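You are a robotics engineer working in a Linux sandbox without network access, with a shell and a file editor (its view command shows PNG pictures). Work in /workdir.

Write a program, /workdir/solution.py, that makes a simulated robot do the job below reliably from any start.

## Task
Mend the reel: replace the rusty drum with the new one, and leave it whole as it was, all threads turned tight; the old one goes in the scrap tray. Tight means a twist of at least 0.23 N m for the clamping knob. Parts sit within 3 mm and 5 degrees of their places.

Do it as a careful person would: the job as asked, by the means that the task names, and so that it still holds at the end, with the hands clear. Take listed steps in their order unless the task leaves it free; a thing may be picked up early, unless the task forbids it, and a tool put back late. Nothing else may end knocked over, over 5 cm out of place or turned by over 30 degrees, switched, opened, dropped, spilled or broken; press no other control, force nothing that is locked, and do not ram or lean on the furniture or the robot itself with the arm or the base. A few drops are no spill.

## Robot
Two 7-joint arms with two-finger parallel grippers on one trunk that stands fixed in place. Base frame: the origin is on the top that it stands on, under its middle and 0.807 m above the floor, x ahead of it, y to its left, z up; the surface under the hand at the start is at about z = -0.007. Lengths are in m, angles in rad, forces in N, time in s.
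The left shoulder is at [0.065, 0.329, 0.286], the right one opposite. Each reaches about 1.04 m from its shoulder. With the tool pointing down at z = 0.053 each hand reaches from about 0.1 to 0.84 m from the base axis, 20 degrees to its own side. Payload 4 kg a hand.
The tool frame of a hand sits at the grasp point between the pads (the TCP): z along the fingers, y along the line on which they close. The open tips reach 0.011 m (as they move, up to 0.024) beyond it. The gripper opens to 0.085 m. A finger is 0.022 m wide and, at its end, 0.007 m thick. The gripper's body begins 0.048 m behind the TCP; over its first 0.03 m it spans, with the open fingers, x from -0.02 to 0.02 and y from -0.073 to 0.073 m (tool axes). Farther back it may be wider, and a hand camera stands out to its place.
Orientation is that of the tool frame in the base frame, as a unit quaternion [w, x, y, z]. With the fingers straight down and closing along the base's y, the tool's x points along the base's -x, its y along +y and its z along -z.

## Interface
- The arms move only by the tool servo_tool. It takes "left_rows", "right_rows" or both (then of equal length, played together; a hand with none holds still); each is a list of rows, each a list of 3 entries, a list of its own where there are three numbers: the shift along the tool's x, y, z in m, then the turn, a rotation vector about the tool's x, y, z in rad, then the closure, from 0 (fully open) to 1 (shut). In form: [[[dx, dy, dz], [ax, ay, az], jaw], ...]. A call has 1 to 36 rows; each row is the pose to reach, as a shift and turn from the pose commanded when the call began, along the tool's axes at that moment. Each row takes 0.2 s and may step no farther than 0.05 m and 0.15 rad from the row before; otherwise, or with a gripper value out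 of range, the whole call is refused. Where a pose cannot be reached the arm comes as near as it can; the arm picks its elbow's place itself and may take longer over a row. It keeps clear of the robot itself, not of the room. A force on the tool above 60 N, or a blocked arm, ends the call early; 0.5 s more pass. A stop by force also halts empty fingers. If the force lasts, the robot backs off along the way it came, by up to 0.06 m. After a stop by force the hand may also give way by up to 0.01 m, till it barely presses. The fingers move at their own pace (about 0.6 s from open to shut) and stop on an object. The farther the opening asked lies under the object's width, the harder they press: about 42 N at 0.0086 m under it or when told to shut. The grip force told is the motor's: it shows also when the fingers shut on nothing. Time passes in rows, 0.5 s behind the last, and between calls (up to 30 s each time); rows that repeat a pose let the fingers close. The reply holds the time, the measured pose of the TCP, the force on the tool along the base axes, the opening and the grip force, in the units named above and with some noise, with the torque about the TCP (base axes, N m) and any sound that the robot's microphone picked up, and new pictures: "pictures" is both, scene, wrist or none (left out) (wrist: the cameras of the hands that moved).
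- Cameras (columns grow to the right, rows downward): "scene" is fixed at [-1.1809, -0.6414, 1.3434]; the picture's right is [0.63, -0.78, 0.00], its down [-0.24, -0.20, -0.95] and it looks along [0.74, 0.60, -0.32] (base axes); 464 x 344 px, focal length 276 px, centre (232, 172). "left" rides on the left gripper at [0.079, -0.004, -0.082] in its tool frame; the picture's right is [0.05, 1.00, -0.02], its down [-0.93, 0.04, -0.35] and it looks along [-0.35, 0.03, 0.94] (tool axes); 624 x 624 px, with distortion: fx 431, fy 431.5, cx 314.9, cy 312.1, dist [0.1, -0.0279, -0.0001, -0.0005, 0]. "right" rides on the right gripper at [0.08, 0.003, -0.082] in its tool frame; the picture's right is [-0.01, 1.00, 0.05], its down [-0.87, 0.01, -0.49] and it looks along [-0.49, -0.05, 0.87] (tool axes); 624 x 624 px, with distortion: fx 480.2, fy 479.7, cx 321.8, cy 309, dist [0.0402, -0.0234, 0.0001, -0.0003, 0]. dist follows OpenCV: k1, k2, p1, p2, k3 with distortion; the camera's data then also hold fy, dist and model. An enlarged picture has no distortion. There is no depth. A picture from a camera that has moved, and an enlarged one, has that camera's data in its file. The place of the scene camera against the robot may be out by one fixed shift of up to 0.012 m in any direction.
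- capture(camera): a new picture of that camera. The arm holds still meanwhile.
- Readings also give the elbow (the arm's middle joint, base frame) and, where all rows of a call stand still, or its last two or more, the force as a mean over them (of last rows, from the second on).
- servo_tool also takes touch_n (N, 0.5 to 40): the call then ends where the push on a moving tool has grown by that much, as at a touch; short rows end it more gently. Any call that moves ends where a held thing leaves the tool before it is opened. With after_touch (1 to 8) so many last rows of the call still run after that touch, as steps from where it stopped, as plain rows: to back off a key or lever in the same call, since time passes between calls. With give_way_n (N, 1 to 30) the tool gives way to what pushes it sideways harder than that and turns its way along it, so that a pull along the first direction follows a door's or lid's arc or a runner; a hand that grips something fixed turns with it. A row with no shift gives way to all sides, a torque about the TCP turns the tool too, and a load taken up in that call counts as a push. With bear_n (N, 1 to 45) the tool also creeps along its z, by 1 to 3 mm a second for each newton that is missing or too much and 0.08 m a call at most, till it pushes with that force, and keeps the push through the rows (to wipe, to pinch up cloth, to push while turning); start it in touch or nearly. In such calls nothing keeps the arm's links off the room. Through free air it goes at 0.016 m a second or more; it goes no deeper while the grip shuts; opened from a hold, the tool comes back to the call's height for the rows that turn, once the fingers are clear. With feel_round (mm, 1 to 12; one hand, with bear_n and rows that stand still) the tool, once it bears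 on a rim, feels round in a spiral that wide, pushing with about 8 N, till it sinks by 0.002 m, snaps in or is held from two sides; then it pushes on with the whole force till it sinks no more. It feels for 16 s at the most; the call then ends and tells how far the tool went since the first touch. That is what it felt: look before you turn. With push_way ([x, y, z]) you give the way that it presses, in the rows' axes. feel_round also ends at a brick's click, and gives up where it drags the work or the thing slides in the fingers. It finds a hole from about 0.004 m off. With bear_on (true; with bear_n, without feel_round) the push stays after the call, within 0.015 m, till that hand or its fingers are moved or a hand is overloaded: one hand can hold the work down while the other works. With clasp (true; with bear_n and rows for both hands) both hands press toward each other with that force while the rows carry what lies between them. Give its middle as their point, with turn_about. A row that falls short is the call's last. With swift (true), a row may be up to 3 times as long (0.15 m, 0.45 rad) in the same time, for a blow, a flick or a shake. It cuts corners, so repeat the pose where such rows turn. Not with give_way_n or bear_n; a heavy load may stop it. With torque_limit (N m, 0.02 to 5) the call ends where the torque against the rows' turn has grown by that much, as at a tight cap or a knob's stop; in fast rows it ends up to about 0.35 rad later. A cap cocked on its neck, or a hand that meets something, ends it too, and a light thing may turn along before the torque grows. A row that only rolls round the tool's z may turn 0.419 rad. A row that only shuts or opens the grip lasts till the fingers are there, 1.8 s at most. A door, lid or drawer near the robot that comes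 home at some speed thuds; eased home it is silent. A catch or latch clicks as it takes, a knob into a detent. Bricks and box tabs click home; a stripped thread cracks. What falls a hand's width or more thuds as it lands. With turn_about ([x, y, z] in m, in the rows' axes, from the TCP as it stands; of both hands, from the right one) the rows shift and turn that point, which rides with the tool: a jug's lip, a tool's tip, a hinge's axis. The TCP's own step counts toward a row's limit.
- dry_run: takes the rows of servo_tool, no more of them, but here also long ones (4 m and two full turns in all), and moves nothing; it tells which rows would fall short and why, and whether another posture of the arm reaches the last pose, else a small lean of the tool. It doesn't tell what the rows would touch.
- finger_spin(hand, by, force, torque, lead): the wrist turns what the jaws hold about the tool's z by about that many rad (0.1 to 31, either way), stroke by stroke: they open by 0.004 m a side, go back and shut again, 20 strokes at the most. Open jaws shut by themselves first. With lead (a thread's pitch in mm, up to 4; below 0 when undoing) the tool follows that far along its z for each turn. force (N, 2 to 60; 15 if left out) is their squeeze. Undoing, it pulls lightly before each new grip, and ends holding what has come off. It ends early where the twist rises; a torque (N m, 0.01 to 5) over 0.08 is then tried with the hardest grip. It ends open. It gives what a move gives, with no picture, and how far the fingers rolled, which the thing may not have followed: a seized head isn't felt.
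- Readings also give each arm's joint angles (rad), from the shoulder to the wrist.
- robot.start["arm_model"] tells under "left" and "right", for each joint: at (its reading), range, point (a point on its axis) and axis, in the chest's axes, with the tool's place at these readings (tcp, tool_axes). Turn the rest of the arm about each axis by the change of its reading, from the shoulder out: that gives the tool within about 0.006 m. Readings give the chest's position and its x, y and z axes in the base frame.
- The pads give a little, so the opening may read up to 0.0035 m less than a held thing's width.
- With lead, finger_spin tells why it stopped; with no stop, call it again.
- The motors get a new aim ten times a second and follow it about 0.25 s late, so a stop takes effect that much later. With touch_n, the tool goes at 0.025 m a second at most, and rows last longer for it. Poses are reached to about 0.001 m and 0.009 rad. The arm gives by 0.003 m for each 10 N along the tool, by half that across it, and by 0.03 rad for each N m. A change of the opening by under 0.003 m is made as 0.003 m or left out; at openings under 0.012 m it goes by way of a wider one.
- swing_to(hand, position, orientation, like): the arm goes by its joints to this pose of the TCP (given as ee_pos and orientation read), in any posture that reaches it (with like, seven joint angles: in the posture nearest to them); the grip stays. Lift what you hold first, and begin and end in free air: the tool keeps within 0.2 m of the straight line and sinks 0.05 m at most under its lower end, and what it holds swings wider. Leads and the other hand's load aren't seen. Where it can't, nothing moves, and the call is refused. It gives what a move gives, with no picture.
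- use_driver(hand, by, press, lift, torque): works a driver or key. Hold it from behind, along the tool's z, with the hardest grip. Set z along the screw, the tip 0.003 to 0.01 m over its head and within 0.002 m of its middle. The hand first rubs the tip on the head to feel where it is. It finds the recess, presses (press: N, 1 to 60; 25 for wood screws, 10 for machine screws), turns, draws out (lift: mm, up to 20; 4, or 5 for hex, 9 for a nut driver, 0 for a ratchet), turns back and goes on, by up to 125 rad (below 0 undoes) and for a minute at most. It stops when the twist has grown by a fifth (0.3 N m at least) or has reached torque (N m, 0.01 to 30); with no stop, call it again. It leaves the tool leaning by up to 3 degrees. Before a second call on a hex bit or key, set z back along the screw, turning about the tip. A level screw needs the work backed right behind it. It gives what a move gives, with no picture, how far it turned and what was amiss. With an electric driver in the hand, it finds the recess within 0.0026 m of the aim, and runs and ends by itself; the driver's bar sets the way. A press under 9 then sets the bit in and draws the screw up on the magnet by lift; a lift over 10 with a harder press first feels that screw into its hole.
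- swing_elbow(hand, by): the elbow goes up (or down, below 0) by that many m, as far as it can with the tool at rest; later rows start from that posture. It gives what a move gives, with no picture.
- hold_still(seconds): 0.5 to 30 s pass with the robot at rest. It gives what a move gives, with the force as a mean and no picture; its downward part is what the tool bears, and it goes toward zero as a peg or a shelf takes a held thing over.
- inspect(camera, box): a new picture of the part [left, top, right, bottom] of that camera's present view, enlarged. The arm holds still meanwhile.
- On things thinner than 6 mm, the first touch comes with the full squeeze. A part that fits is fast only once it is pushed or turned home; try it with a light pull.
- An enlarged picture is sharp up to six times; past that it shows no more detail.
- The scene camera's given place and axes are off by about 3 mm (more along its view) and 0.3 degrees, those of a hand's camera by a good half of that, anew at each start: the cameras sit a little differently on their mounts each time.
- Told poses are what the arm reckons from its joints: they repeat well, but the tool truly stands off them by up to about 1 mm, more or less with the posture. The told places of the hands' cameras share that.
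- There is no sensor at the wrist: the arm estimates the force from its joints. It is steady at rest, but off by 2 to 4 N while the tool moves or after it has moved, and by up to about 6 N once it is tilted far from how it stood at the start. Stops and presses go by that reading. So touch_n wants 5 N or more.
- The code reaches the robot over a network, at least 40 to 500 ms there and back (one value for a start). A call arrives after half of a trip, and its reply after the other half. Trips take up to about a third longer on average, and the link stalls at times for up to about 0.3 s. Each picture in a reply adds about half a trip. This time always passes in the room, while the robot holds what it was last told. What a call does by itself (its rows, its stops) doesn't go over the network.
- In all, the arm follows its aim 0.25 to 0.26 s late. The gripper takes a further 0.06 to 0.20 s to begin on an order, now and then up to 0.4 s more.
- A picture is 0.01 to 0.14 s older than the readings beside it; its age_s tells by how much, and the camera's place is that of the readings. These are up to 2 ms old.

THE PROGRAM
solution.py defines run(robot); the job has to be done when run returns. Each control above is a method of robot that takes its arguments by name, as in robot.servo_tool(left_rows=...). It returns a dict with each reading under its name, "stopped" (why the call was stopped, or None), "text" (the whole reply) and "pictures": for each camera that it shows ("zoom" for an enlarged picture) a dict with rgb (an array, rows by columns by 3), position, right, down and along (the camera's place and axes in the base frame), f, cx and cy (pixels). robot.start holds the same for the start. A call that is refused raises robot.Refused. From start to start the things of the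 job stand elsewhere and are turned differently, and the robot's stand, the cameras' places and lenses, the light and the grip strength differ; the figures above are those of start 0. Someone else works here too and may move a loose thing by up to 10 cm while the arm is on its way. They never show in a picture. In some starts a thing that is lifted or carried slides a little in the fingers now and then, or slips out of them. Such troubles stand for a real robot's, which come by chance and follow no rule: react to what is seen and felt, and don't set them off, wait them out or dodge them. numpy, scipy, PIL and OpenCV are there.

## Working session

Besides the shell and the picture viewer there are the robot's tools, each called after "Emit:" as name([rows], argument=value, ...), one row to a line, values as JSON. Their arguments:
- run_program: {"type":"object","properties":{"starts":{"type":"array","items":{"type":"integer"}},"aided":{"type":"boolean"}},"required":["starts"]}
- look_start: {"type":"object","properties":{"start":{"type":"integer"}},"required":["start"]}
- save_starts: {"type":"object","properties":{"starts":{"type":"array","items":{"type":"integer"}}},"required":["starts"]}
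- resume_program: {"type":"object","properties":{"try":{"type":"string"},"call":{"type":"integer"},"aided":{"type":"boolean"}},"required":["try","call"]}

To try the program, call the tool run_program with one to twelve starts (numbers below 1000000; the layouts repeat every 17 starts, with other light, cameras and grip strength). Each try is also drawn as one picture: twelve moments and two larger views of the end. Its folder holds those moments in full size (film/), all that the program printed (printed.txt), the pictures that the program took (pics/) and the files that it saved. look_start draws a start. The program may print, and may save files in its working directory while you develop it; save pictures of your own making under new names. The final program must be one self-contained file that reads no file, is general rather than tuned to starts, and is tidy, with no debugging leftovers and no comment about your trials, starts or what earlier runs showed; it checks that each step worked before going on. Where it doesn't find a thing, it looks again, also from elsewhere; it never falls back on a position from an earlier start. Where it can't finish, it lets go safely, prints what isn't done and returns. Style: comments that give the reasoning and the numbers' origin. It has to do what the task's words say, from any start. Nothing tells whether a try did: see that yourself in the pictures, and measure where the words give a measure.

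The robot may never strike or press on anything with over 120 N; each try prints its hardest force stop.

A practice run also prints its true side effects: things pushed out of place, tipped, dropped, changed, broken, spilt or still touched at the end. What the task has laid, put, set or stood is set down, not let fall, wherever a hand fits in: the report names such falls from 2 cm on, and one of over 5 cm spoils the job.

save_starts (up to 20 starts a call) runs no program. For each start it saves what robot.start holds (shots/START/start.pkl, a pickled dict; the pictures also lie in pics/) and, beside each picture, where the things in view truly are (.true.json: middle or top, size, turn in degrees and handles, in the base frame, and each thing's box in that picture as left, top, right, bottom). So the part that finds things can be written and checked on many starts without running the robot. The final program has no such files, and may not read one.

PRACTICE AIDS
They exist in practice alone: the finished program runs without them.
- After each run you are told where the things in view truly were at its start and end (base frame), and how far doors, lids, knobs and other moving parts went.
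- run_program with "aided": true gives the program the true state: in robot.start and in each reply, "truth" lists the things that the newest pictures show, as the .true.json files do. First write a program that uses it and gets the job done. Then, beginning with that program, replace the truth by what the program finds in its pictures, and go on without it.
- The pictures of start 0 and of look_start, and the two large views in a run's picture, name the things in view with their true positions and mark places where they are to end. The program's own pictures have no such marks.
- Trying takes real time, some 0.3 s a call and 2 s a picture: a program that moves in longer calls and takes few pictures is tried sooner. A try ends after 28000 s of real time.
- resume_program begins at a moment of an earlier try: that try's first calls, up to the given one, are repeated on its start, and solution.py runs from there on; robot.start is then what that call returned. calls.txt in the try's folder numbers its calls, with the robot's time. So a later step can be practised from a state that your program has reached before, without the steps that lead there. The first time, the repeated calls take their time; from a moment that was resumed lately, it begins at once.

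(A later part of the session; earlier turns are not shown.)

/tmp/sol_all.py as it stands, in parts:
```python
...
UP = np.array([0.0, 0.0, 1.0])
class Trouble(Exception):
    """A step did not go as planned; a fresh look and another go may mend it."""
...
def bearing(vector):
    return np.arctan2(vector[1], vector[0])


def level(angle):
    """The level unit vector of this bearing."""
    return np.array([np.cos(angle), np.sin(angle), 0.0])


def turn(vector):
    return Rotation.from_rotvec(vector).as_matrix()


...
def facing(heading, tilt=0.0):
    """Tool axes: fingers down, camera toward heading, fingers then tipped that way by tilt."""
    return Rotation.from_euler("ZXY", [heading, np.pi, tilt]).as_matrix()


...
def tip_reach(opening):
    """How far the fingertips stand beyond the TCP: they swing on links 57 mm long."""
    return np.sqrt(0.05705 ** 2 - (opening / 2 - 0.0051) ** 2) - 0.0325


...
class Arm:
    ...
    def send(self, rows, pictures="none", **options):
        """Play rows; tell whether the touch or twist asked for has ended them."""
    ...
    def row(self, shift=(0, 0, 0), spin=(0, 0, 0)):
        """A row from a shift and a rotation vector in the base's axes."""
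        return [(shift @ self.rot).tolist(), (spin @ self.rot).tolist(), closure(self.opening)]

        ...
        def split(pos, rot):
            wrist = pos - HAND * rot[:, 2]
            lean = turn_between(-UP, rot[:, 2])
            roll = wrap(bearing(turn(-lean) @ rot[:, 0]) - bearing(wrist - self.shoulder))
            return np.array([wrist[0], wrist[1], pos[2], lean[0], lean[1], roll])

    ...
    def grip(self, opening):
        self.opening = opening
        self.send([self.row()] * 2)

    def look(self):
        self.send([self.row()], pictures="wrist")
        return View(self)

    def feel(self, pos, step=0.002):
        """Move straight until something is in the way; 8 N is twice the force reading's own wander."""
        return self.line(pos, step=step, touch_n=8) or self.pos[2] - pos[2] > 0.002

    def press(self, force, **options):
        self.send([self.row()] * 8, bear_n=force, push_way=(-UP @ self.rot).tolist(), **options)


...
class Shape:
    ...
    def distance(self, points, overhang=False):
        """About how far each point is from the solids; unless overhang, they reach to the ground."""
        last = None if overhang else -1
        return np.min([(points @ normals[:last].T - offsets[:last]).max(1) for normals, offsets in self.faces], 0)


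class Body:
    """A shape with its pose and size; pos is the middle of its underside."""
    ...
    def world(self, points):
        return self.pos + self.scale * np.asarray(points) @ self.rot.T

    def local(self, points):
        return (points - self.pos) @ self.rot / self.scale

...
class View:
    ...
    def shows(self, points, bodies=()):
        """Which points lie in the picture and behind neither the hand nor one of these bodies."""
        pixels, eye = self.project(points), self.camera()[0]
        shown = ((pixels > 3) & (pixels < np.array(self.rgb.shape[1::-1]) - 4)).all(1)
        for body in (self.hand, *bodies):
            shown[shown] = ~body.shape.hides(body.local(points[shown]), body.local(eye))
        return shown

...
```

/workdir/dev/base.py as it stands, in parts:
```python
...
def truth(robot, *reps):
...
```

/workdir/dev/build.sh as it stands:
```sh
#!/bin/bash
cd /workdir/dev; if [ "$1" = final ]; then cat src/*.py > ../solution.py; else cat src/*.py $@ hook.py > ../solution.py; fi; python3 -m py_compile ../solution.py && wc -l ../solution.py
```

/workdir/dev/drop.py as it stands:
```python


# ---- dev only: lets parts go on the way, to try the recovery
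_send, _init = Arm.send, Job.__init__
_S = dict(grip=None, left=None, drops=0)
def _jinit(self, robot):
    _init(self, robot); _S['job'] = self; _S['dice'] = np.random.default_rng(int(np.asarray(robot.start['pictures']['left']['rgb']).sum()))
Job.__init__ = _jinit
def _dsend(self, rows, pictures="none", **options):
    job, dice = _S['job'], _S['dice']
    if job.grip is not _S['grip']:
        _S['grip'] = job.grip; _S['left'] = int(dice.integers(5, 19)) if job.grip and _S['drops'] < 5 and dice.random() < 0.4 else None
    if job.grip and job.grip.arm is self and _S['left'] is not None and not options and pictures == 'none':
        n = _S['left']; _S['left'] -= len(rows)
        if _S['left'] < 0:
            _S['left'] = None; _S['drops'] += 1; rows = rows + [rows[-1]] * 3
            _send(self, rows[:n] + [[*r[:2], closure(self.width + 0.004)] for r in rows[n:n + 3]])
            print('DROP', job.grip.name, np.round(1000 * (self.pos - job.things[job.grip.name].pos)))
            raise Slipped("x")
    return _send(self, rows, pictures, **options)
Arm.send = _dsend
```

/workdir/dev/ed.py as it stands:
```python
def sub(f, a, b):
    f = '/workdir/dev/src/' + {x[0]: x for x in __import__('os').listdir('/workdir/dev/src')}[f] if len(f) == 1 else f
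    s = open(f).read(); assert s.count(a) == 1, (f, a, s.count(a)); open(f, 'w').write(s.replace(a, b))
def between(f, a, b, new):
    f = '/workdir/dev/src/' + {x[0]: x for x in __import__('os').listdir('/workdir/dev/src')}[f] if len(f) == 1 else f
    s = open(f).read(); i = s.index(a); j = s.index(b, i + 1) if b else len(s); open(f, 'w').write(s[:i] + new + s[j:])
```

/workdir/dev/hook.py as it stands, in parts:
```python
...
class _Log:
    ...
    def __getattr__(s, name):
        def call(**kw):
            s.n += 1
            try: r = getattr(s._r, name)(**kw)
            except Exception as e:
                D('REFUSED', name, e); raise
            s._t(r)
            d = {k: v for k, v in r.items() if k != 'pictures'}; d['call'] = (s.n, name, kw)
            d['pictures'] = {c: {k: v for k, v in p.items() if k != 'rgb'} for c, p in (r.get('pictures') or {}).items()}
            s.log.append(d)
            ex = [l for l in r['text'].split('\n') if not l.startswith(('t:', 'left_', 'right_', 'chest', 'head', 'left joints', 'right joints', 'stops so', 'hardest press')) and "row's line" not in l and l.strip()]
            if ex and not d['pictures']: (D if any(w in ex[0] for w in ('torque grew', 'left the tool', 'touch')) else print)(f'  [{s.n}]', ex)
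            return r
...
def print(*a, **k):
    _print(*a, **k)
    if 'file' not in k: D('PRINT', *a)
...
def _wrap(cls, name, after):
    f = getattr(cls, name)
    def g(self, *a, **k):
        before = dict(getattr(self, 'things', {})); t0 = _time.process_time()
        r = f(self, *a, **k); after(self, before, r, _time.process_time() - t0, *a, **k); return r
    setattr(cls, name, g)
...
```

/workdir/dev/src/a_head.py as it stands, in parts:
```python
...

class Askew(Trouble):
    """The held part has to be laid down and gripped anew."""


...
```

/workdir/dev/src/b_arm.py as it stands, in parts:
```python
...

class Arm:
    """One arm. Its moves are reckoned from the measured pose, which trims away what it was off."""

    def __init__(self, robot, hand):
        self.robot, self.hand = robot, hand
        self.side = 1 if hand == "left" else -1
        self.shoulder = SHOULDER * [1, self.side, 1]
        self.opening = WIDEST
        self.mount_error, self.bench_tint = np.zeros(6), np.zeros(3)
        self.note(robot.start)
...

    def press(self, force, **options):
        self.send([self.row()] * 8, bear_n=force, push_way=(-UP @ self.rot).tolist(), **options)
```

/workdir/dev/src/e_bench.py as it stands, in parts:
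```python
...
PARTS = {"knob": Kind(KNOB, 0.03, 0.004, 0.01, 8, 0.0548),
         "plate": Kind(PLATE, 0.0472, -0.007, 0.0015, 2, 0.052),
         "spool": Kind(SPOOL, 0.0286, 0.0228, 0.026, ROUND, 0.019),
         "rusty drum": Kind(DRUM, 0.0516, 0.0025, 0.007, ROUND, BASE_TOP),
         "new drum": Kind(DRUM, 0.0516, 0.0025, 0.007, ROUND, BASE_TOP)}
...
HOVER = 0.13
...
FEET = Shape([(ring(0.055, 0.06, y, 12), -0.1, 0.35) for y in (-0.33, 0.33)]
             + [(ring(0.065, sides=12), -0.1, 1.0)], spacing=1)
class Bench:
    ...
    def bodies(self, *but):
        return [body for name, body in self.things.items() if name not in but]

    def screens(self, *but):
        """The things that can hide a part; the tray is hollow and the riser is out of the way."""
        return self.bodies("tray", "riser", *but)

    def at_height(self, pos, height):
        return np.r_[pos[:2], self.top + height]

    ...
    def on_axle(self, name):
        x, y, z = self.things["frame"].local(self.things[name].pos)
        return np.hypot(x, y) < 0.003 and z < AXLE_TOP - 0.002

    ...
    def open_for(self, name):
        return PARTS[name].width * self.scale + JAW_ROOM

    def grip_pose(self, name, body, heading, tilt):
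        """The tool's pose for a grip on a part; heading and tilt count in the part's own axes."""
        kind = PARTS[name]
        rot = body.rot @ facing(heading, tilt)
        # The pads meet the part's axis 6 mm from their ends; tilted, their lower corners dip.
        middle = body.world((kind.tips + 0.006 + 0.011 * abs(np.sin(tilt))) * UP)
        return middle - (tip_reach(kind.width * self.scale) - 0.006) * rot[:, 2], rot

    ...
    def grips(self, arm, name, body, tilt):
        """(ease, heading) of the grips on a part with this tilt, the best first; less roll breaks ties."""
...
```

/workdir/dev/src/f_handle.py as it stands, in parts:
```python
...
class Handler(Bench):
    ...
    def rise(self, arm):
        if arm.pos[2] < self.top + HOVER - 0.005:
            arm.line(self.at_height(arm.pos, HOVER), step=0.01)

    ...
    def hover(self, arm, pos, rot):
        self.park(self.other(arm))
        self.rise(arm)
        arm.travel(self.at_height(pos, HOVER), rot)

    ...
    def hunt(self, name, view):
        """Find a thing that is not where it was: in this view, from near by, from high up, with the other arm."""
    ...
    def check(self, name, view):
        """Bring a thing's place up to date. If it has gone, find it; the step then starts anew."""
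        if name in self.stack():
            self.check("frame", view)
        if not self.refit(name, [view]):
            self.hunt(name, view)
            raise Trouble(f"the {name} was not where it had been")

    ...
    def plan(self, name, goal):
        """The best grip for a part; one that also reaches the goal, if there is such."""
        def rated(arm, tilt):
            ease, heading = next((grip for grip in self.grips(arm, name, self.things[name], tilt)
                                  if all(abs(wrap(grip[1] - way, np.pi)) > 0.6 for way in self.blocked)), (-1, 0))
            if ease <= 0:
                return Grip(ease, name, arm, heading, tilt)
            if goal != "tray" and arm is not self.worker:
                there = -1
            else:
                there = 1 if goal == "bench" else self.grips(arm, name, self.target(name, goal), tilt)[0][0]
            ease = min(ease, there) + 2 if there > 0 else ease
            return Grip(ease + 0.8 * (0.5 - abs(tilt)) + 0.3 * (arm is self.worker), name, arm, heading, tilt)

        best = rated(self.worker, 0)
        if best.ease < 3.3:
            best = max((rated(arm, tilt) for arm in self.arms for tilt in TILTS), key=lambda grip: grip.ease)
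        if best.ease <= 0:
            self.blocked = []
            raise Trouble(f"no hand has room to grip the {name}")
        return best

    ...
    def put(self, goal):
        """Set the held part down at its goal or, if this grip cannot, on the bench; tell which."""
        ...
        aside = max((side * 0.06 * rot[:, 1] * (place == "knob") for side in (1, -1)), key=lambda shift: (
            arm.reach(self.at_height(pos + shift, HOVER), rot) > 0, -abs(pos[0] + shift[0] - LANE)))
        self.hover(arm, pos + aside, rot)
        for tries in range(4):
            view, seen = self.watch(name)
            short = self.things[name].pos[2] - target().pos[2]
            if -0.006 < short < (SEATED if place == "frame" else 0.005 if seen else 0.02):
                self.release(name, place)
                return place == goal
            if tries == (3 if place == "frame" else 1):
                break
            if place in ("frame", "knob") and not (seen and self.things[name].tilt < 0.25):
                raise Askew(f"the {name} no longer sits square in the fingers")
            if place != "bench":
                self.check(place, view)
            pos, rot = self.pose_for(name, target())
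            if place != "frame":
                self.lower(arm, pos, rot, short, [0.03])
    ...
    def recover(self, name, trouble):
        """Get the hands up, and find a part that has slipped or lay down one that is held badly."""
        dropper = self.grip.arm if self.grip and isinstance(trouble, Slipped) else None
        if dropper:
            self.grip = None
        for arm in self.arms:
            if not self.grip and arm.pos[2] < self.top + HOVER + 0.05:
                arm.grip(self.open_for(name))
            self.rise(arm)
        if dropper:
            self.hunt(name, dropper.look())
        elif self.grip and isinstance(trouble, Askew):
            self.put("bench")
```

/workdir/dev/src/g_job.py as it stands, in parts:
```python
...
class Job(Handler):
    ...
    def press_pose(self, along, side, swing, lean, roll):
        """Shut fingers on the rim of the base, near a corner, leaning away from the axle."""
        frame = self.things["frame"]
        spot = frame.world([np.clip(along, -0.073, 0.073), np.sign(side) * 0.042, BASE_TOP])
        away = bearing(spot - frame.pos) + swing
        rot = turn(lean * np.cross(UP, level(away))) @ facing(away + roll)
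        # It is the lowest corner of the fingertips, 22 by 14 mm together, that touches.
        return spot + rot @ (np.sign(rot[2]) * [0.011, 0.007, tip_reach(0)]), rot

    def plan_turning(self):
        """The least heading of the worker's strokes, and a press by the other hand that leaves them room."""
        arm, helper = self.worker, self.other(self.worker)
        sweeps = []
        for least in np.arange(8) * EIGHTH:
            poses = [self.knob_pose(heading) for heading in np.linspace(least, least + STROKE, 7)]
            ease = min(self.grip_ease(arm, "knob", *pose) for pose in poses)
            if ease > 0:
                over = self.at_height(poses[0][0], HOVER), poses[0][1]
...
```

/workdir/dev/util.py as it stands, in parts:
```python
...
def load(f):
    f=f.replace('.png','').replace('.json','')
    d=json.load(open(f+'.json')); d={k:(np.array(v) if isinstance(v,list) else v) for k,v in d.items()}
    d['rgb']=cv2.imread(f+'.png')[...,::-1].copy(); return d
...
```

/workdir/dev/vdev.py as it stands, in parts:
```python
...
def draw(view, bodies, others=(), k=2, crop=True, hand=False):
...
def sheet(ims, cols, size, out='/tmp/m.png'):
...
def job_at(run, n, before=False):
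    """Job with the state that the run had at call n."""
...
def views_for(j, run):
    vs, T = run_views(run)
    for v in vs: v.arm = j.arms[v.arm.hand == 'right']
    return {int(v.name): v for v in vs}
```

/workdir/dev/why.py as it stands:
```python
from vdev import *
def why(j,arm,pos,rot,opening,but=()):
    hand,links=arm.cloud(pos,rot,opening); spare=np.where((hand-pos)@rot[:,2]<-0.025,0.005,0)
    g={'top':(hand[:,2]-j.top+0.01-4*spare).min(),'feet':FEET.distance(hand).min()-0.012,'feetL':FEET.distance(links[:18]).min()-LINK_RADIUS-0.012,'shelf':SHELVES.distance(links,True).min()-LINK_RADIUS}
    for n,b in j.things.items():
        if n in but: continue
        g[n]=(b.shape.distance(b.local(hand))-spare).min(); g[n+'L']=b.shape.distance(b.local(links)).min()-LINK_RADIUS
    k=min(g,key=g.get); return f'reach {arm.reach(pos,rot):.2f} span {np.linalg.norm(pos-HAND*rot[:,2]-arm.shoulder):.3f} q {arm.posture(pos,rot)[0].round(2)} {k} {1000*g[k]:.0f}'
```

```bash
cd /workdir/dev; sed -i "s/'shelf':SHELVES.distance(links,True).min()-LINK_RADIUS/'shelf':np.linalg.norm(np.maximum([max(.375,j.things['riser'].pos[0]-.11),.52]-links[:,::2],0),axis=1).min()-LINK_RADIUS/" why.py; cat > t.py <<'E'
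from why import *
ims=[]
for run,name in (('032_start82','plate'),('032_start83','plate'),('032_start88','knob')):
    j=job_at(run,999); V=views_for(j,run); b=j.things[name]; print(run,1000*b.pos,np.degrees([b.yaw,b.tilt]),j.top, [ (t['centre'],t.get('tilt')) for v in list(V.values())[-1:] for n,t in v.truth.items() if name in n])
    v=max(list(V.values())[-5:],key=lambda v:v.shows(b.world(b.shape.points)).mean()+int(v.name)*1e-3); ims.append(draw(v,[b],j.screens(name),crop=False))
    for arm in j.arms:
        for t in (0,.35,-.35,.7,-.7,.95,-.95):
            e,h=j.grips(arm,name,b,t)[0]; p,r=j.grip_pose(name,b,h,t)
            if e>-1.3: print('  ',arm.hand,t,round(e,2),why(j,arm,p+.005*UP,r,j.open_for(name),(name,'board')).split(' span')[0],why(j,arm,p+.005*UP,r,j.open_for(name),(name,'board')).split(']')[1],'|',why(j,arm,j.at_height(p,HOVER),r,j.open_for(name),(name,'board')).split(']')[1])
sheet(ims,3,520)
E
python3 t.py
```

```text
032_start82 [338.3389 268.8101  -8.8192] [106.1705   1.9259] -0.009505602277508955 []
   left 0 -1.02 reach 0.72  knob -9 |  frame 56
   left 0.35 -0.38 reach -0.41  knob -10 |  frame 54
   left -0.35 -0.4 reach -0.41  knob -10 |  frame 54
   left 0.7 -0.46 reach -0.48  knob -10 |  frame 53
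   left -0.7 -1.21 reach 0.12  knob -10 |  frame 50
   left 0.95 -0.47 reach -0.50  spool -11 |  frame 55
   right 0 -1.02 reach 0.24  knob -9 |  frame 56
   right 0.35 -0.55 reach -0.58  knob -10 |  frame 54
   right -0.35 -0.57 reach -0.58  knob -10 |  frame 54
   right 0.7 -1.16 reach 0.72  knob -10 |  shelf 50
   right -0.7 -1.2 reach 4.17  knob -10 |  shelf 50
   right 0.95 -0.4 reach -0.43  knob -8 |  shelf 44
032_start83 [121.5778 -83.2924  -7.5269] [105.3325   0.2503] -0.00704319055879845 [([0.122, -0.083, -0.005], 0)]
   left 0 -1.09 reach -1.16  feetL -22 |  feetL -22
   left 0.35 -1.21 reach -1.29  feetL -11 |  feetL -14
   left -0.35 -1.05 reach -1.11  feetL -36 |  feetL -36
   left 0.7 -1.24 reach -1.32  frame -4 |  feetL -1
   left -0.7 -0.49 reach 2.64  frame -4 |  feetL -1
   left 0.95 -1.22 reach -1.30  frame -3 |  feetL 4
   right 0 -0.26 reach -0.27  spool -3 |  feet 13
   right 0.35 -1.02 reach -1.08  feetL -39 |  feetL -40
   right 0.7 -1.12 reach -1.20  feetL -63 |  feetL -63
   right 0.95 -1.15 reach -1.23  feetL -60 |  feetL -73
032_start88 [127.7603 341.9513   0.3971] [171.7408   1.802 ] -0.003869167299911349 [([0.126, 0.342, 0.004], 0)]
   left 0.7 -0.13 reach -0.13  feet -31 |  feet -31
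   left -0.7 -0.13 reach -0.13  feet -31 |  feet -31
   left 0.95 -0.99 reach -1.06  feet -55 |  feet -55
   right 0 -1.26 reach -1.35  feet -63 |  feet -63
   right -0.35 -1.15 reach -1.22  feet -66 |  feet -66
   right -0.7 -0.81 reach -0.86  feet -65 |  feet -65
   right 0.95 -0.73 reach -0.76  feet -65 |  feet -65
   right -0.95 -0.74 reach -0.76  feet -65 |  feet -65
```

View /tmp/m.png

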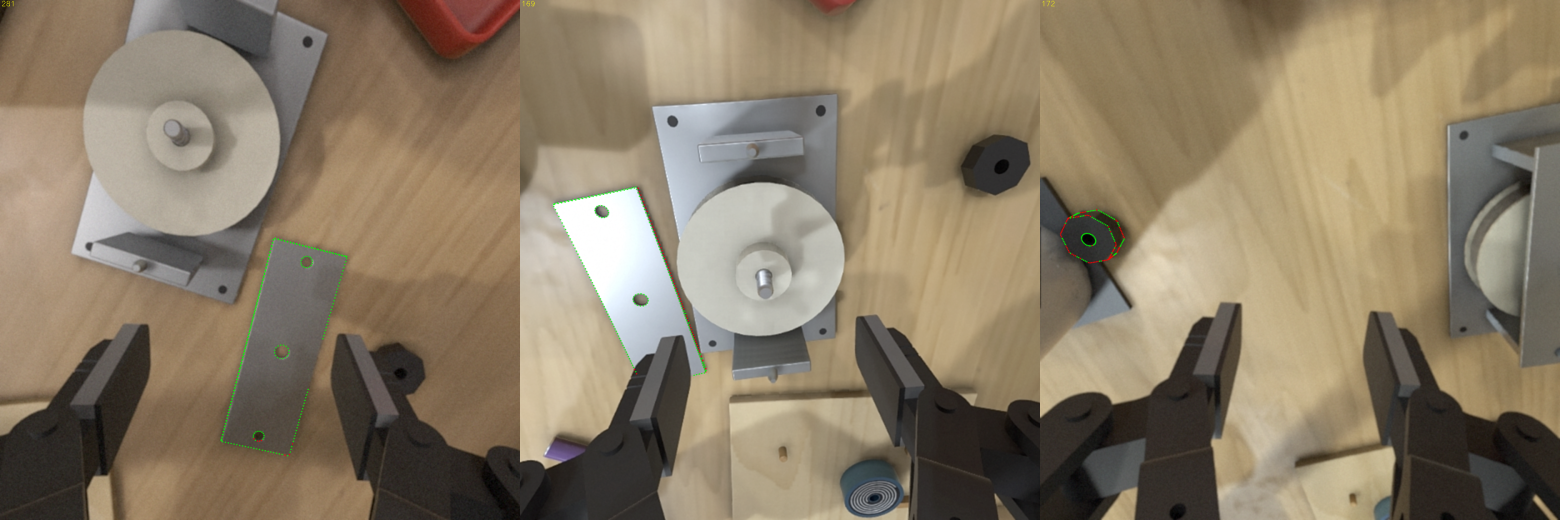

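```bash
cd /workdir/runs; for r in 023_start0 024_start0 024_start3 025_start14 025_start3 029_start36 029_start50 032_start84; do echo "== $r"; [ -f $r/dbg.txt ] && grep -A4 "left the tool" $r/dbg.txt | grep -E "fit|left the" | cut -c1-150 | sed 's/stopped in row.*//' ; done; echo; for r in 82 84 85 86; do echo "== drops $r"; grep -A5 "DROP" 032_start$r/dbg.txt | grep -E "DROP|fit" | grep -v "fit frame" | awk '/DROP/{print; c=0; next} c<1||/FAILED/{print; if(!/FAILED/)c++}' | cut -c1-150; done; grep "knob" 032_start82/dbg.txt | tail -5 | cut -c1-150
```

```text
== 023_start0
[315 t=572] PRINT   [315] ['hardest press of base, trunk or arm so far: 68 N', '
[318 t=575]   fit spool ok 0.79 d [-0.6  0.3 -0. ] dyaw 0.2 tilt 0.2 h -0.2 TRUE err [ 0.1 -0.2 -0.3] tilt 0
== 024_start0
[147 t=398] PRINT   [147] ['
[148 t=398]   fit knob FAILED 0.77 d [0. 0. 0.] dyaw 0.0 tilt 0.0 h 62.7 TRUE err [-53.1 -25.4  -0.4] tilt 0
[154 t=407]   fit knob ok 0.74 d [53.2 25.1  0.5] dyaw 39.5 tilt 0.8 h 63.2 TRUE err [ 0.1 -0.2  0.1] tilt 0
[160 t=416] PRINT   [160] ['
[161 t=417]   fit knob FAILED 0.77 d [0. 0. 0.] dyaw 0.0 tilt 0.8 h 63.2 TRUE err [-0.8  0.   0.1] tilt 0
[169 t=429]   fit knob FAILED 0.77 d [0. 0. 0.] dyaw 0.0 tilt 0.8 h 63.2 TRUE err [-0.8  0.   0.1] tilt 0
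[182 t=462]   fit knob ok 0.87 d [ -2.5   5.9 -10.3] dyaw 1.4 tilt 1.9 h 53.2 TRUE err [ -3.1   5.6 -10.2] tilt 0
== 024_start3
[162 t=407] PRINT   [162] ['
[165 t=410]   fit plate ok 0.70 d [-23.4  14.1 -49.7] dyaw -0.3 tilt 0.6 h 2.2 TRUE err [-23.2  13.8 -49.8] tilt 0
== 025_start14
[161 t=424] PRINT   [161] ['
[164 t=428]   fit plate ok 0.52 d [ 0.1 -0.6  0.6] dyaw -0.3 tilt 0.6 h 52.9 
[166 t=433]   fit frame ok 0.73 d [-0.1 -0.   0. ] dyaw -0.0 tilt 0.0 h 0.0 
== 025_start3
[209 t=507] PRINT   [209] ['
[212 t=510]   fit rusty drum ok 0.89 d [ 0.4 -0.1 -0.2] dyaw -81.6 tilt 0.6 h 3.0 TRUE err [-0.1 -0.1 -1.1] tilt 0
[215 t=522]   fit frame ok 0.66 d [ 0.8 -1.   0. ] dyaw -0.1 tilt 0.0 h 0.0 TRUE err [ 0.9 -0.7 -1.1] tilt 0
== 029_start36
[169 t=470]   [169] ['
[171 t=472]   fit plate ok 0.70 d [-0.2  0.1 -0.2] dyaw -0.1 tilt 0.4 h 51.8 TRUE err [ 0.1 -0.4 -0.2] tilt 0
[173 t=477]   fit frame ok 0.86 d [ 0.2 -0.2  0. ] dyaw 0.0 tilt 0.0 h 0.0 TRUE err [-0.7  0.3 -1.5] tilt 0
== 029_start50
[222 t=542] PRINT   [222] ['heard: thud', '
[224 t=544]   fit new drum ok 0.88 d [-33.9  73.1  -8.2] dyaw -0.0 tilt 0.3 h -0.7 TRUE err [-0.  -1.7 -1.3] tilt 0
[226 t=547]   fit new drum ok 0.87 d [0.1 0.6 0. ] dyaw 0.0 tilt 0.3 h -0.7 TRUE err [ 0.1 -1.1 -1.3] tilt 0
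[231 t=558]   [231] ['
[233 t=560]   fit new drum ok 0.86 d [-0.9  4.   0.8] dyaw 0.0 tilt 0.3 h 0.1 TRUE err [-0.8 -0.1 -0.6] tilt 0
[235 t=562]   fit new drum ok 0.84 d [ 0.3 -0.   0. ] dyaw 0.0 tilt 0.3 h 0.1 TRUE err [-0.6 -0.2 -0.6] tilt 0
== 032_start84
[193 t=524]   [193] ['
[195 t=527]   fit plate ok 0.85 d [-17.6  -5.9   2.3] dyaw -3.8 tilt 1.6 h 2.7 TRUE err [-0.7  0.1  0.7] tilt 2
[197 t=532]   fit plate ok 0.84 d [ 0.7  0.2 -0.7] dyaw 0.0 tilt 1.8 h 2.0 TRUE err [0.1 0.3 0. ] tilt 2

== drops 82
[187 t=465] PRINT DROP spool [ -1.  -3. 112.]
[189 t=467]   fit spool ok 0.79 d [-0.6  0.1 -0.2] dyaw 0.0 tilt 0.9 h 18.9 
[279 t=656] PRINT DROP plate [-69.  21. 113.]
[281 t=658]   fit plate ok 0.80 d [-25.7  -7.6 -16.9] dyaw -14.1 tilt 1.9 h 0.7 
== drops 84
[153 t=443] PRINT DROP knob [ 0.  0. 29.]
[155 t=445]   fit knob ok 0.67 d [-50.9 -15.8 -99.7] dyaw -73.7 tilt 1.3 h 2.0 TRUE err [-0.   0.8  1.9] tilt 0
[182 t=500] PRINT DROP plate [ 47. -27.  80.]
[184 t=502]   fit plate ok 0.74 d [130.6 -67.1 -52. ] dyaw -60.2 tilt 1.8 h -1.7 TRUE err [ 0.7 -0.8 -1.6] tilt 0
[201 t=542] PRINT DROP plate [-4. -2. 95.]
[204 t=546]   fit plate ok 0.85 d [ 0.7 -0.4  0.1] dyaw 0.7 tilt 1.9 h 2.1 TRUE err [-0.3  0.9  0.1] tilt 2
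[212 t=565] PRINT DROP plate [ -4.  -2. 127.]
[214 t=568]   fit plate ok 0.85 d [-7.5  2.7  0.2] dyaw 3.2 tilt 1.8 h 2.3 TRUE err [-0.4 -0.4  0.3] tilt 2
== drops 85
[211 t=595] PRINT DROP rusty drum [ -0.  -0. 127.]
[213 t=598]   fit rusty drum ok 0.94 d [ 0.2 -0.8  0.3] dyaw -0.0 tilt 0.5 h 3.8 TRUE err [-0.3  0.2 -0.4] tilt 0
[220 t=614] PRINT DROP rusty drum [ -0.  -0. 106.]
[223 t=618]   fit rusty drum ok 0.94 d [-0.  -0.1 -0.1] dyaw 0.0 tilt 0.4 h 3.7 TRUE err [ 0.   0.1 -0.5] tilt 0
[230 t=634] PRINT DROP rusty drum [ -0.  -1. 127.]
[232 t=637]   fit rusty drum ok 0.94 d [0.4 0.3 0.1] dyaw 0.0 tilt 0.2 h 3.7 TRUE err [ 0.2  0.4 -0.4] tilt 0
[254 t=695] PRINT DROP new drum [  2.   4. 123.]
[256 t=697]   fit new drum ok 0.93 d [-5.   3.2  0.1] dyaw -0.0 tilt 0.1 h 7.4 TRUE err [ 0.5 -0.3 -0.7] tilt 0
== drops 86
[178 t=465] PRINT DROP plate [ 23. -38.  21.]
[180 t=467]   fit plate ok 0.95 d [   3.2   -3.  -108.3] dyaw -1.7 tilt 1.7 h 1.7 TRUE err [ 0.6 -0.4 -0.5] tilt 2
[265 t=622] PRINT DROP spool [ -1.   1. 130.]
[267 t=624]   fit spool ok 0.83 d [-5.1  6.5 -0.2] dyaw -59.9 tilt 0.3 h -0.5 TRUE err [ 0.9 -0.6 -1.1] tilt 0
[273 t=636] PRINT DROP spool [  0.  -0. 131.]
[275 t=638]   fit spool ok 0.84 d [ 2.3 -1.5 -0.2] dyaw -0.0 tilt 0.3 h -0.7 TRUE err [ 1.1 -1.1 -1.3] tilt 0
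[159 t=418] put knob bench True [364. 277. -10.]
[159 t=418] PLAN plate knob 3.52 right 0.00 tilt 0.2 0s
[169 t=434]   fit knob ok 0.83 d [-0.  -0.1  0. ] dyaw 0.4 tilt 0.2 h -0.7 
[179 t=452] put plate knob True [364. 277.   8.]
[291 t=682] PRINT Giving up, as the plate could not be brought to the frame. Not done: put the side plate back; put the knob back and tighten it.
```

```bash
cd /workdir/dev; python3 - <<'E'
import pickle,glob
for f in sorted(glob.glob('/workdir/runs/0[23][9012]_*/log.pkl')):
    if int(f.split('/')[3][:3])<29: continue
    L=pickle.load(open(f,'rb')); x={l for d in L for l in d['text'].split('\n') if l.startswith(('hardest','stops so','heard'))}
    if x: print(f.split('/')[3],x)
from ed import *
sub('a','''class Askew(Trouble):''','''class Cramped(Trouble):
    """A part lies where the fingers have no room."""


class Askew(Trouble):''')
sub('b','''class Arm:
''','''def touch_pose(spot, away, lean, roll):
    """The tool's pose with shut fingers on a spot, the hand leaning toward the bearing away."""
    rot = turn(lean * np.cross(UP, level(away))) @ facing(away + roll)
    # It is the lowest corner of the fingertips, 22 by 14 mm together, that touches.
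    return spot + rot @ (np.sign(rot[2]) * [0.011, 0.007, tip_reach(0)]), rot


class Arm:
''')
between('g','''        away = bearing(spot - frame.pos) + swing''','''    def plan_turning''','''        return touch_pose(spot, bearing(spot - frame.pos) + swing, lean, roll)

''')
sub('b','''    def press(self, force, **options):
        self.send([self.row()] * 8, bear_n=force, push_way=(-UP @ self.rot).tolist(), **options)''','''    def press(self, force, shift=np.zeros(3), **options):
        """Bear down with this force, and go sideways by shift meanwhile."""
        self.send([self.row(shift * part) for part in np.arange(1, 9) / 8],
                  bear_n=force, push_way=(-UP @ self.rot).tolist(), **options)''')
sub('f','''            raise Trouble(f"no hand has room to grip the {name}")''','''            raise Cramped(f"no hand has room to grip the {name}")''')
between('f','''        if dropper:
            self.hunt(name, dropper.look())''',None,'''        if dropper:
            view = dropper.look()
            self.hunt(name, view)
            # What falls may knock its neighbours aside.
            for other in PARTS:
                body = self.things[other]
                if (other != name and not self.on_axle(other) and np.linalg.norm(body.pos - self.things[name].pos) < 0.15
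                        and view.shows(body.world(body.shape.points), self.screens(other)).mean() > 0.6):
                    self.check(other, view)
        elif self.grip and isinstance(trouble, Askew):
            self.put("bench")
        elif isinstance(trouble, Cramped) and not self.on_axle(name):
            self.drag(name)

    def drag(self, name):
        """Draw a part 4 cm toward the open, with a corner of the shut fingers in the mouth of its bore."""
        part, others = self.things[name], [Body(FEET, np.zeros(3), np.eye(3)), *self.bodies(name)]
        edges, mouth = part.world(part.shape.points), part.world(part.shape.points[:, 2].max() * UP)

        def room(shift):
            return sum(min(body.shape.distance(body.local(edges + share * shift)).min() for body in others)
                       for share in (0.25, 0.5, 1))

        def ease(arm, pos, rot):
            return min(self.ease(arm, place, rot, 0, (name,)) for end in (pos, pos + shift)
                       for place in (end + 0.005 * UP, self.at_height(end, HOVER)))

        shift = max((0.04 * level(way) for way in np.radians(range(0, 360, 15))), key=room)
        arm, pos, rot = max(((arm, *touch_pose(mouth, bearing(shift) + aside, lean, roll))
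                             for lean in (0.4, 0.7) for aside in np.radians((0, 45, -45, 90, -90, 135, -135, 180))
                             for roll in np.radians((45, -45, 135, -135)) for arm in self.arms),
                            key=lambda touch: min(ease(*touch), 0.7))
        if ease(arm, pos, rot) <= 0:
            raise Trouble(f"no finger reaches the {name}")
        arm.opening = 0
        self.hover(arm, pos, rot)
        arm.feel(pos + 0.002 * UP, step=0.005)
        arm.press(10)
        arm.press(10, shift)
        self.rise(arm)
        arm.grip(self.open_for(name))
        self.hunt(name, arm.look())
''')
sub('f','"""Get the hands up, and find a part that has slipped or lay down one that is held badly."""','"""Get the hands up; find a part that has slipped, lay down one that is held badly, free one that is cramped."""')
sub('f','''                return place == goal
''','''                return place == goal or goal == "knob"
''')
E
grep -n 'tell which' src/f_handle.py; sed -i "s/_S\['drops'\] < 5 and dice.random() < 0.4/_S['drops'] < 7 and dice.random() < (0.6 if job.on_axle(job.grip.name) else 0.3)/; s/dice.integers(5, 19)/dice.integers(6, 20)/" drop.py; cat >> hook.py <<'E'
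_wrap(Handler, 'drag', lambda s, b, r, dt, name: print('dragged', name, 1000 * (s.things[name].pos - b[name].pos)))
E
cat > t.py <<'E'
from why import *
for run,name in (('032_start83','plate'),('032_start88','knob')):
    j=job_at(run,999)
    def hov(arm,pos,rot): print(arm.hand,pos,rot[:,2]); raise Trouble('stop')
    j.hover=hov
    try: j.drag(name)
    except Trouble as e: print(e)
E
time python3 t.py
```

```text
029_start50 {'heard: thud'}
032_start82 {'heard: thud'}
032_start84 {'heard: thud'}
032_start85 {'heard: thud'}
032_start86 {'heard: thud'}
032_start88 {'heard: thud'}
251:        """Set the held part down at its goal or, if this grip cannot, on the bench; tell which."""
left [ 0.1187 -0.0855  0.023 ] [-0.3761  0.1008 -0.9211]
stop
no finger reaches the knob
real	0m1.409s
user	0m1.333s
sys	0m0.056s
```

```bash
cd /workdir/dev; cp drop.py drop2.py; sed -i "s/_S\['drops'\] < 7 and dice.random() < (0.6 if job.on_axle(job.grip.name) else 0.3)/_S['drops'] < 5 and dice.random() < 0.4/; s/dice.integers(6, 20)/dice.integers(5, 19)/" drop.py; python3 - <<'E'
from ed import *
sub('f','"""Set the held part down at its goal or, if this grip cannot, on the bench; tell which."""','"""Set the held part down at its goal or, if this grip cannot, on the bench; tell whether that will do."""')
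E
./build.sh drop.py
```

```text
1618 ../solution.py
```

Emit:
run_program(starts=[82,83], aided=true)

```text
start 82: the program ran to its end; ended at 779 s after 319 calls; force stops 0; side effects: none; picture: runs/033_start82/film.png
truly, at the start (base frame, m): reel frame middle [0.23, 0.354, 0.027], turned -80.0 degrees; new drum middle [0.197, 0.049, 0.007], turned 107.0 degrees; strap spool middle [0.23, 0.354, 0.027], turned -80.0 degrees; side plate middle [0.23, 0.354, 0.046], turned -80.0 degrees; clamping knob middle [0.23, 0.354, 0.058], turned 147.0 degrees; reel scrap top [0.285, 0.554, -0.005], turned -104.0 degrees; reel leaflet middle [0.607, 0.253, 0.259], turned -90.0 degrees; punch lever middle [0.617, 0.697, 0.269], turned to -0.0 degrees (shut 0.0, open 60.0); postage label printer print button middle [0.529, -0.133, 0.085], slid to -0.0 (shut 0.0, open 0.002); reel parts board middle [0.23, 0.031, 0.0], turned -58.0 degrees; label roll lid middle [0.606, -0.108, 0.088], turned to -0.0 degrees (shut 0.0, open 100.0); leaflet riser middle [0.588, 0.253, 0.058], turned -90.0 degrees; scrap tray middle [0.285, 0.554, 0.005], turned -104.0 degrees; postage label printer middle [0.56, -0.107, 0.037], turned -92.0 degrees; punch pins middle [0.628, 0.697, 0.065], slid to -0.0 (shut 0.0, open 0.015); punch waste drawer middle [0.524, 0.7, 0.003], slid to 0.0 (shut 0.0, open 0.116)
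truly, at the end (base frame, m): reel frame middle [0.216, 0.361, 0.027], turned -84.0 degrees; strap spool middle [0.216, 0.361, 0.027], turned -88.0 degrees; side plate middle [0.291, 0.33, -0.005], turned -111.0 degrees; rusty drum middle [0.284, 0.549, 0.003], turned 63.0 degrees; reel scrap top [0.285, 0.554, -0.005], turned -104.0 degrees; calculator minus key middle [0.194, -0.553, 0.008], slid to -0.0 (shut 0.0, open 0.002); calculator times key middle [0.223, -0.552, 0.011], slid to -0.0 (shut 0.0, open 0.002); calculator plus key middle [0.165, -0.554, 0.005], slid to -0.0 (shut 0.0, open 0.002); calculator three key middle [0.193, -0.523, 0.008], slid to -0.0 (shut 0.0, open 0.002); calculator six key middle [0.222, -0.522, 0.011], slid to -0.0 (shut 0.0, open 0.002); calculator equals key middle [0.164, -0.524, 0.005], slid to -0.0 (shut 0.0, open 0.002); calculator divide key middle [0.252, -0.551, 0.014], slid to -0.0 (shut 0.0, open 0.002); calculator nine key middle [0.251, -0.521, 0.014], slid to -0.0 (shut 0.0, open 0.002); calculator two key middle [0.192, -0.493, 0.008], slid to -0.0 (shut 0.0, open 0.002); calculator five key middle [0.221, -0.492, 0.011], slid to -0.0 (shut 0.0, open 0.002); calculator zero key middle [0.163, -0.495, 0.005], slid to -0.0 (shut 0.0, open 0.002)
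truly, parts that move: punch lever turns from 0 (shut) to 60 (open) degrees: -0 at the start, -0 to -0 on the way, -0 at the end; postage label printer print button slides from 0 (shut) to 2 (open) mm: -0 at the start, -0 to -0 on the way, -0 at the end; label roll lid turns from 0 (shut) to 100 (open) degrees: -0 at the start, -0 to -0 on the way, -0 at the end; punch pins slides from 0 (shut) to 15 (open) mm: -0 at the start, -0 to -0 on the way, -0 at the end; punch waste drawer slides from 0 (shut) to 116 (open) mm: 0 at the start, 0 to 0 on the way, 0 at the end; calculator nine key slides from 0 (shut) to 2 (open) mm: -0 at the start, -0 to -0 on the way, -0 at the end; calculator five key slides from 0 (shut) to 2 (open) mm: -0 at the start, -0 to -0 on the way, -0 at the end; calculator eight key slides from 0 (shut) to 2 (open) mm: -0 at the start, -0 to -0 on the way, -0 at the end
DROP spool [ -1.  -3. 102.]
x; trying again
DROP plate [-68.  31. 110.]
x; trying again
no hand has room to grip the plate; trying again
dragged plate [-37.6  -9.4   0.6]
DROP plate [-72.  77. 128.]
x; trying again
no hand has room to grip the plate; trying again
no finger reaches the plate; trying again
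no hand has room to grip the plate; trying again
no finger reaches the plate; trying again
no hand has room to grip the plate; trying again
no finger reaches the plate; trying again
no hand has room to grip the plate; trying again
Giving up, as the plate could not be brought to the frame. Not done: put the side plate back; put the knob back and tighten it.
calls 319 pictures 48

start 83: the program ran to its end; ended at 1357 s after 544 calls; force stops 0; side effects: none; picture: runs/033_start83/film.png
truly, at the start (base frame, m): reel frame middle [0.201, -0.037, 0.03], turned -82.0 degrees; new drum middle [0.316, -0.27, 0.01], turned -140.0 degrees; strap spool middle [0.201, -0.037, 0.031], turned -82.0 degrees; side plate middle [0.201, -0.037, 0.05], turned -82.0 degrees; clamping knob middle [0.201, -0.037, 0.062], turned -55.0 degrees; reel scrap top [0.22, 0.179, -0.002], turned -119.0 degrees; reel leaflet middle [0.565, -0.078, 0.261], turned -85.0 degrees; reel parts board middle [0.295, -0.295, 0.003], turned -87.0 degrees; leaflet riser middle [0.547, -0.08, 0.061], turned -85.0 degrees; punch lever middle [0.538, 0.364, 0.27], turned to -0.0 degrees (shut 0.0, open 60.0); alkaline battery middle [0.067, -0.225, 0.0], turned -28.0 degrees; scrap tray middle [0.22, 0.179, 0.007], turned -119.0 degrees; label roll lid middle [0.59, -0.439, 0.092], turned to -0.0 degrees (shut 0.0, open 100.0); postage label printer middle [0.544, -0.441, 0.04], turned -87.0 degrees; punch pins middle [0.548, 0.365, 0.067], slid to -0.0 (shut 0.0, open 0.015); punch waste drawer middle [0.446, 0.36, 0.006], slid to 0.0 (shut 0.0, open 0.115)
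truly, at the end (base frame, m): 
truly, parts that move: punch lever turns from 0 (shut) to 60 (open) degrees: -0 at the start, -0 to -0 on the way, -0 at the end; label roll lid turns from 0 (shut) to 100 (open) degrees: -0 at the start, -0 to -0 on the way, -0 at the end; punch pins slides from 0 (shut) to 15 (open) mm: -0 at the start, -0 to -0 on the way, -0 at the end; punch waste drawer slides from 0 (shut) to 115 (open) mm: 0 at the start, 0 to 0 on the way, 0 at the end; calculator clear key slides from 0 (shut) to 2 (open) mm: -0 at the start, -0 to -0 on the way, -0 at the end; calculator zero key slides from 0 (shut) to 2 (open) mm: -0 at the start, -0 to -0 on the way, -0 at the end; calculator three key slides from 0 (shut) to 2 (open) mm: -0 at the start, -0 to -0 on the way, -0 at the end; calculator equals key slides from 0 (shut) to 2 (open) mm: -0 at the start, -0 to -0 on the way, -0 at the end
DROP plate [-0. -0. 76.]
x; trying again
the part slipped out of the fingers; trying again
the part slipped out of the fingers; trying again
DROP spool [ -6.  75. 130.]
x; trying again
DROP spool [-14.  74. 130.]
x; trying again
DROP knob [  0.  -1. 112.]
x; trying again
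  [341] ['heard: thud']
DROP knob [-84. -18. 135.]
x; trying again
the knob stopped -9 mm over its place; trying again
the knob stopped -6 mm over its place; trying again
the knob stopped -7 mm over its place; trying again
the knob stopped -7 mm over its place; trying again
the knob stopped -8 mm over its place; trying again
the knob stopped -8 mm over its place; trying again
the knob stopped -6 mm over its place; trying again
the knob stopped -7 mm over its place; trying again
Giving up, as the knob could not be brought to the frame. Not done: put the knob back and tighten it.
calls 544 pictures 98
```

```bash
cd /workdir/dev; grep -A30 "DROP plate" ../runs/033_start82/dbg.txt | grep -v "PRINT no" | cut -c1-150 | head -24; grep -A16 "DROP knob \[-84" ../runs/033_start83/dbg.txt | cut -c1-150; cat > t.py <<'E'
from why import *
ims=[]
for run,name,k in (('033_start82','plate',None),('033_start83','knob',343),('033_start83','knob',356)):
    j=job_at(run,k or 999); V=views_for(j,run); b=j.things[name]
    v=V[max(n for n in V if n<=(k or 999))]; print(v.name,[(n,t['centre'],t.get('tilt')) for n,t in v.truth.items() if name in n]); ims.append(draw(v,[b],j.screens(name),crop=False))
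sheet(ims,3,520)
E
python3 t.py
```

```text
[283 t=681] PRINT DROP plate [-68.  31. 110.]
[283 t=681] PRINT x; trying again
[285 t=683]   fit plate ok 0.83 d [-26.4   8.7 -18.2] dyaw 2.3 tilt 1.0 h 0.6 
[296 t=719]   fit plate ok 0.89 d [-37.6  -9.4   0.6] dyaw 0.3 tilt 0.3 h 1.2 TRUE err [-0.5 -0.3  0.6] tilt 0
[296 t=719] PRINT dragged plate [-37.6  -9.4   0.6]
[296 t=719] PLAN plate frame 2.46 right 0.00 tilt 0.5 0s
[301 t=741]   fit plate ok 0.86 d [ 0.7 -1.1  0. ] dyaw 0.2 tilt 0.3 h 1.2 
[303 t=748]   touch [-0.5  0.7  3.3] [-4.6 -1.1  6.9]
[304 t=748]   touch [-0.2  0.9  2.9] [-4.8 -2.2 10.4]
[307 t=753] picked plate 0.0493
[309 t=756] PRINT DROP plate [-72.  77. 128.]
[309 t=756] PRINT x; trying again
[311 t=758]   fit plate ok 0.43 d [-21.8 243.6   0.6] dyaw 89.3 tilt 4.4 h 1.8 
[311 t=758]   fit rusty drum ok 0.85 d [ 0.2 -0.8 -2.8] dyaw 0.0 tilt 0.3 h 2.6 
[319 t=779] PRINT Giving up, as the plate could not be brought to the frame. Not done: put the side plate back; put the knob back and tighten it.
[319 t=779] PRINT calls 319 pictures 48
[341 t=910] PRINT DROP knob [-84. -18. 135.]
[341 t=910] PRINT x; trying again
[343 t=913]   fit knob ok 0.77 d [-99.9 -40.4   0.2] dyaw -15.5 tilt 0.4 h -5.3 TRUE err [ 0.3 -0.2 -6.1] tilt 180
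[343 t=913] PLAN knob frame 3.51 right 3.14 tilt 0 0s
[346 t=922]   fit knob ok 0.78 d [ 0.1 -0.3  0. ] dyaw 0.8 tilt 0.4 h -5.3 TRUE err [ 0.4 -0.5 -6.1] tilt 180
[350 t=934] picked knob 0.0316
[352 t=938]   fit knob ok 0.65 d [-0.1 -0.1  0. ] dyaw -0.2 tilt 0.1 h 96.5 TRUE err [ 0.8  0.5 -5.8] tilt 180
[352 t=938]   fit frame ok 0.83 d [-0.  -0.2  0. ] dyaw 0.1 tilt 0.0 h 0.0 TRUE err [ 0.6 -0.2 -1.2] tilt 0
[356 t=946]   fit knob ok 0.54 d [ 0.1 -0.1 -0.4] dyaw 0.1 tilt 0.2 h 55.4 TRUE err [-0.   0.2 -5.8] tilt 180
[356 t=946]   fit frame ok 0.83 d [ 0.3 -0.6  0. ] dyaw 0.1 tilt 0.0 h 0.0 TRUE err [-0.1  0.2 -1.2] tilt 0
[363 t=954]   fit knob ok 0.49 d [-0.5  0.3  0.3] dyaw -0.1 tilt 0.1 h 55.5 TRUE err [ 0.5 -0.8 -6.6] tilt 180
[363 t=954]   fit frame ok 0.85 d [-0.7  0.5  0. ] dyaw -0.0 tilt 0.0 h 0.0 TRUE err [ 0.2 -0.3 -1.2] tilt 0
[369 t=962]   fit knob ok 0.56 d [ 0.6 -0.9 -1. ] dyaw -0.3 tilt 0.6 h 54.8 TRUE err [-0.2 -0.3 -7.4] tilt 180
[369 t=962] PRINT the knob stopped -9 mm over its place; trying again
[373 t=971]   fit knob ok 0.69 d [ 0.2 -0.4  0. ] dyaw 0.2 tilt 0.3 h 94.8 TRUE err [ 0.4 -1.3 -7.6] tilt 179
[380 t=986]   fit knob ok 0.64 d [-0.5  0.3  0. ] dyaw 0.2 tilt 0.1 h -6.1 TRUE err [ 0.4 -0.7 -7. ] tilt 180
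[380 t=986] PRINT the knob stopped -6 mm over its place; trying again
311 []
343 [('clamping knob', [0.274, -0.037, 0.003], 180)]
356 [('clamping knob', [0.201, -0.04, 0.066], 180)]
```

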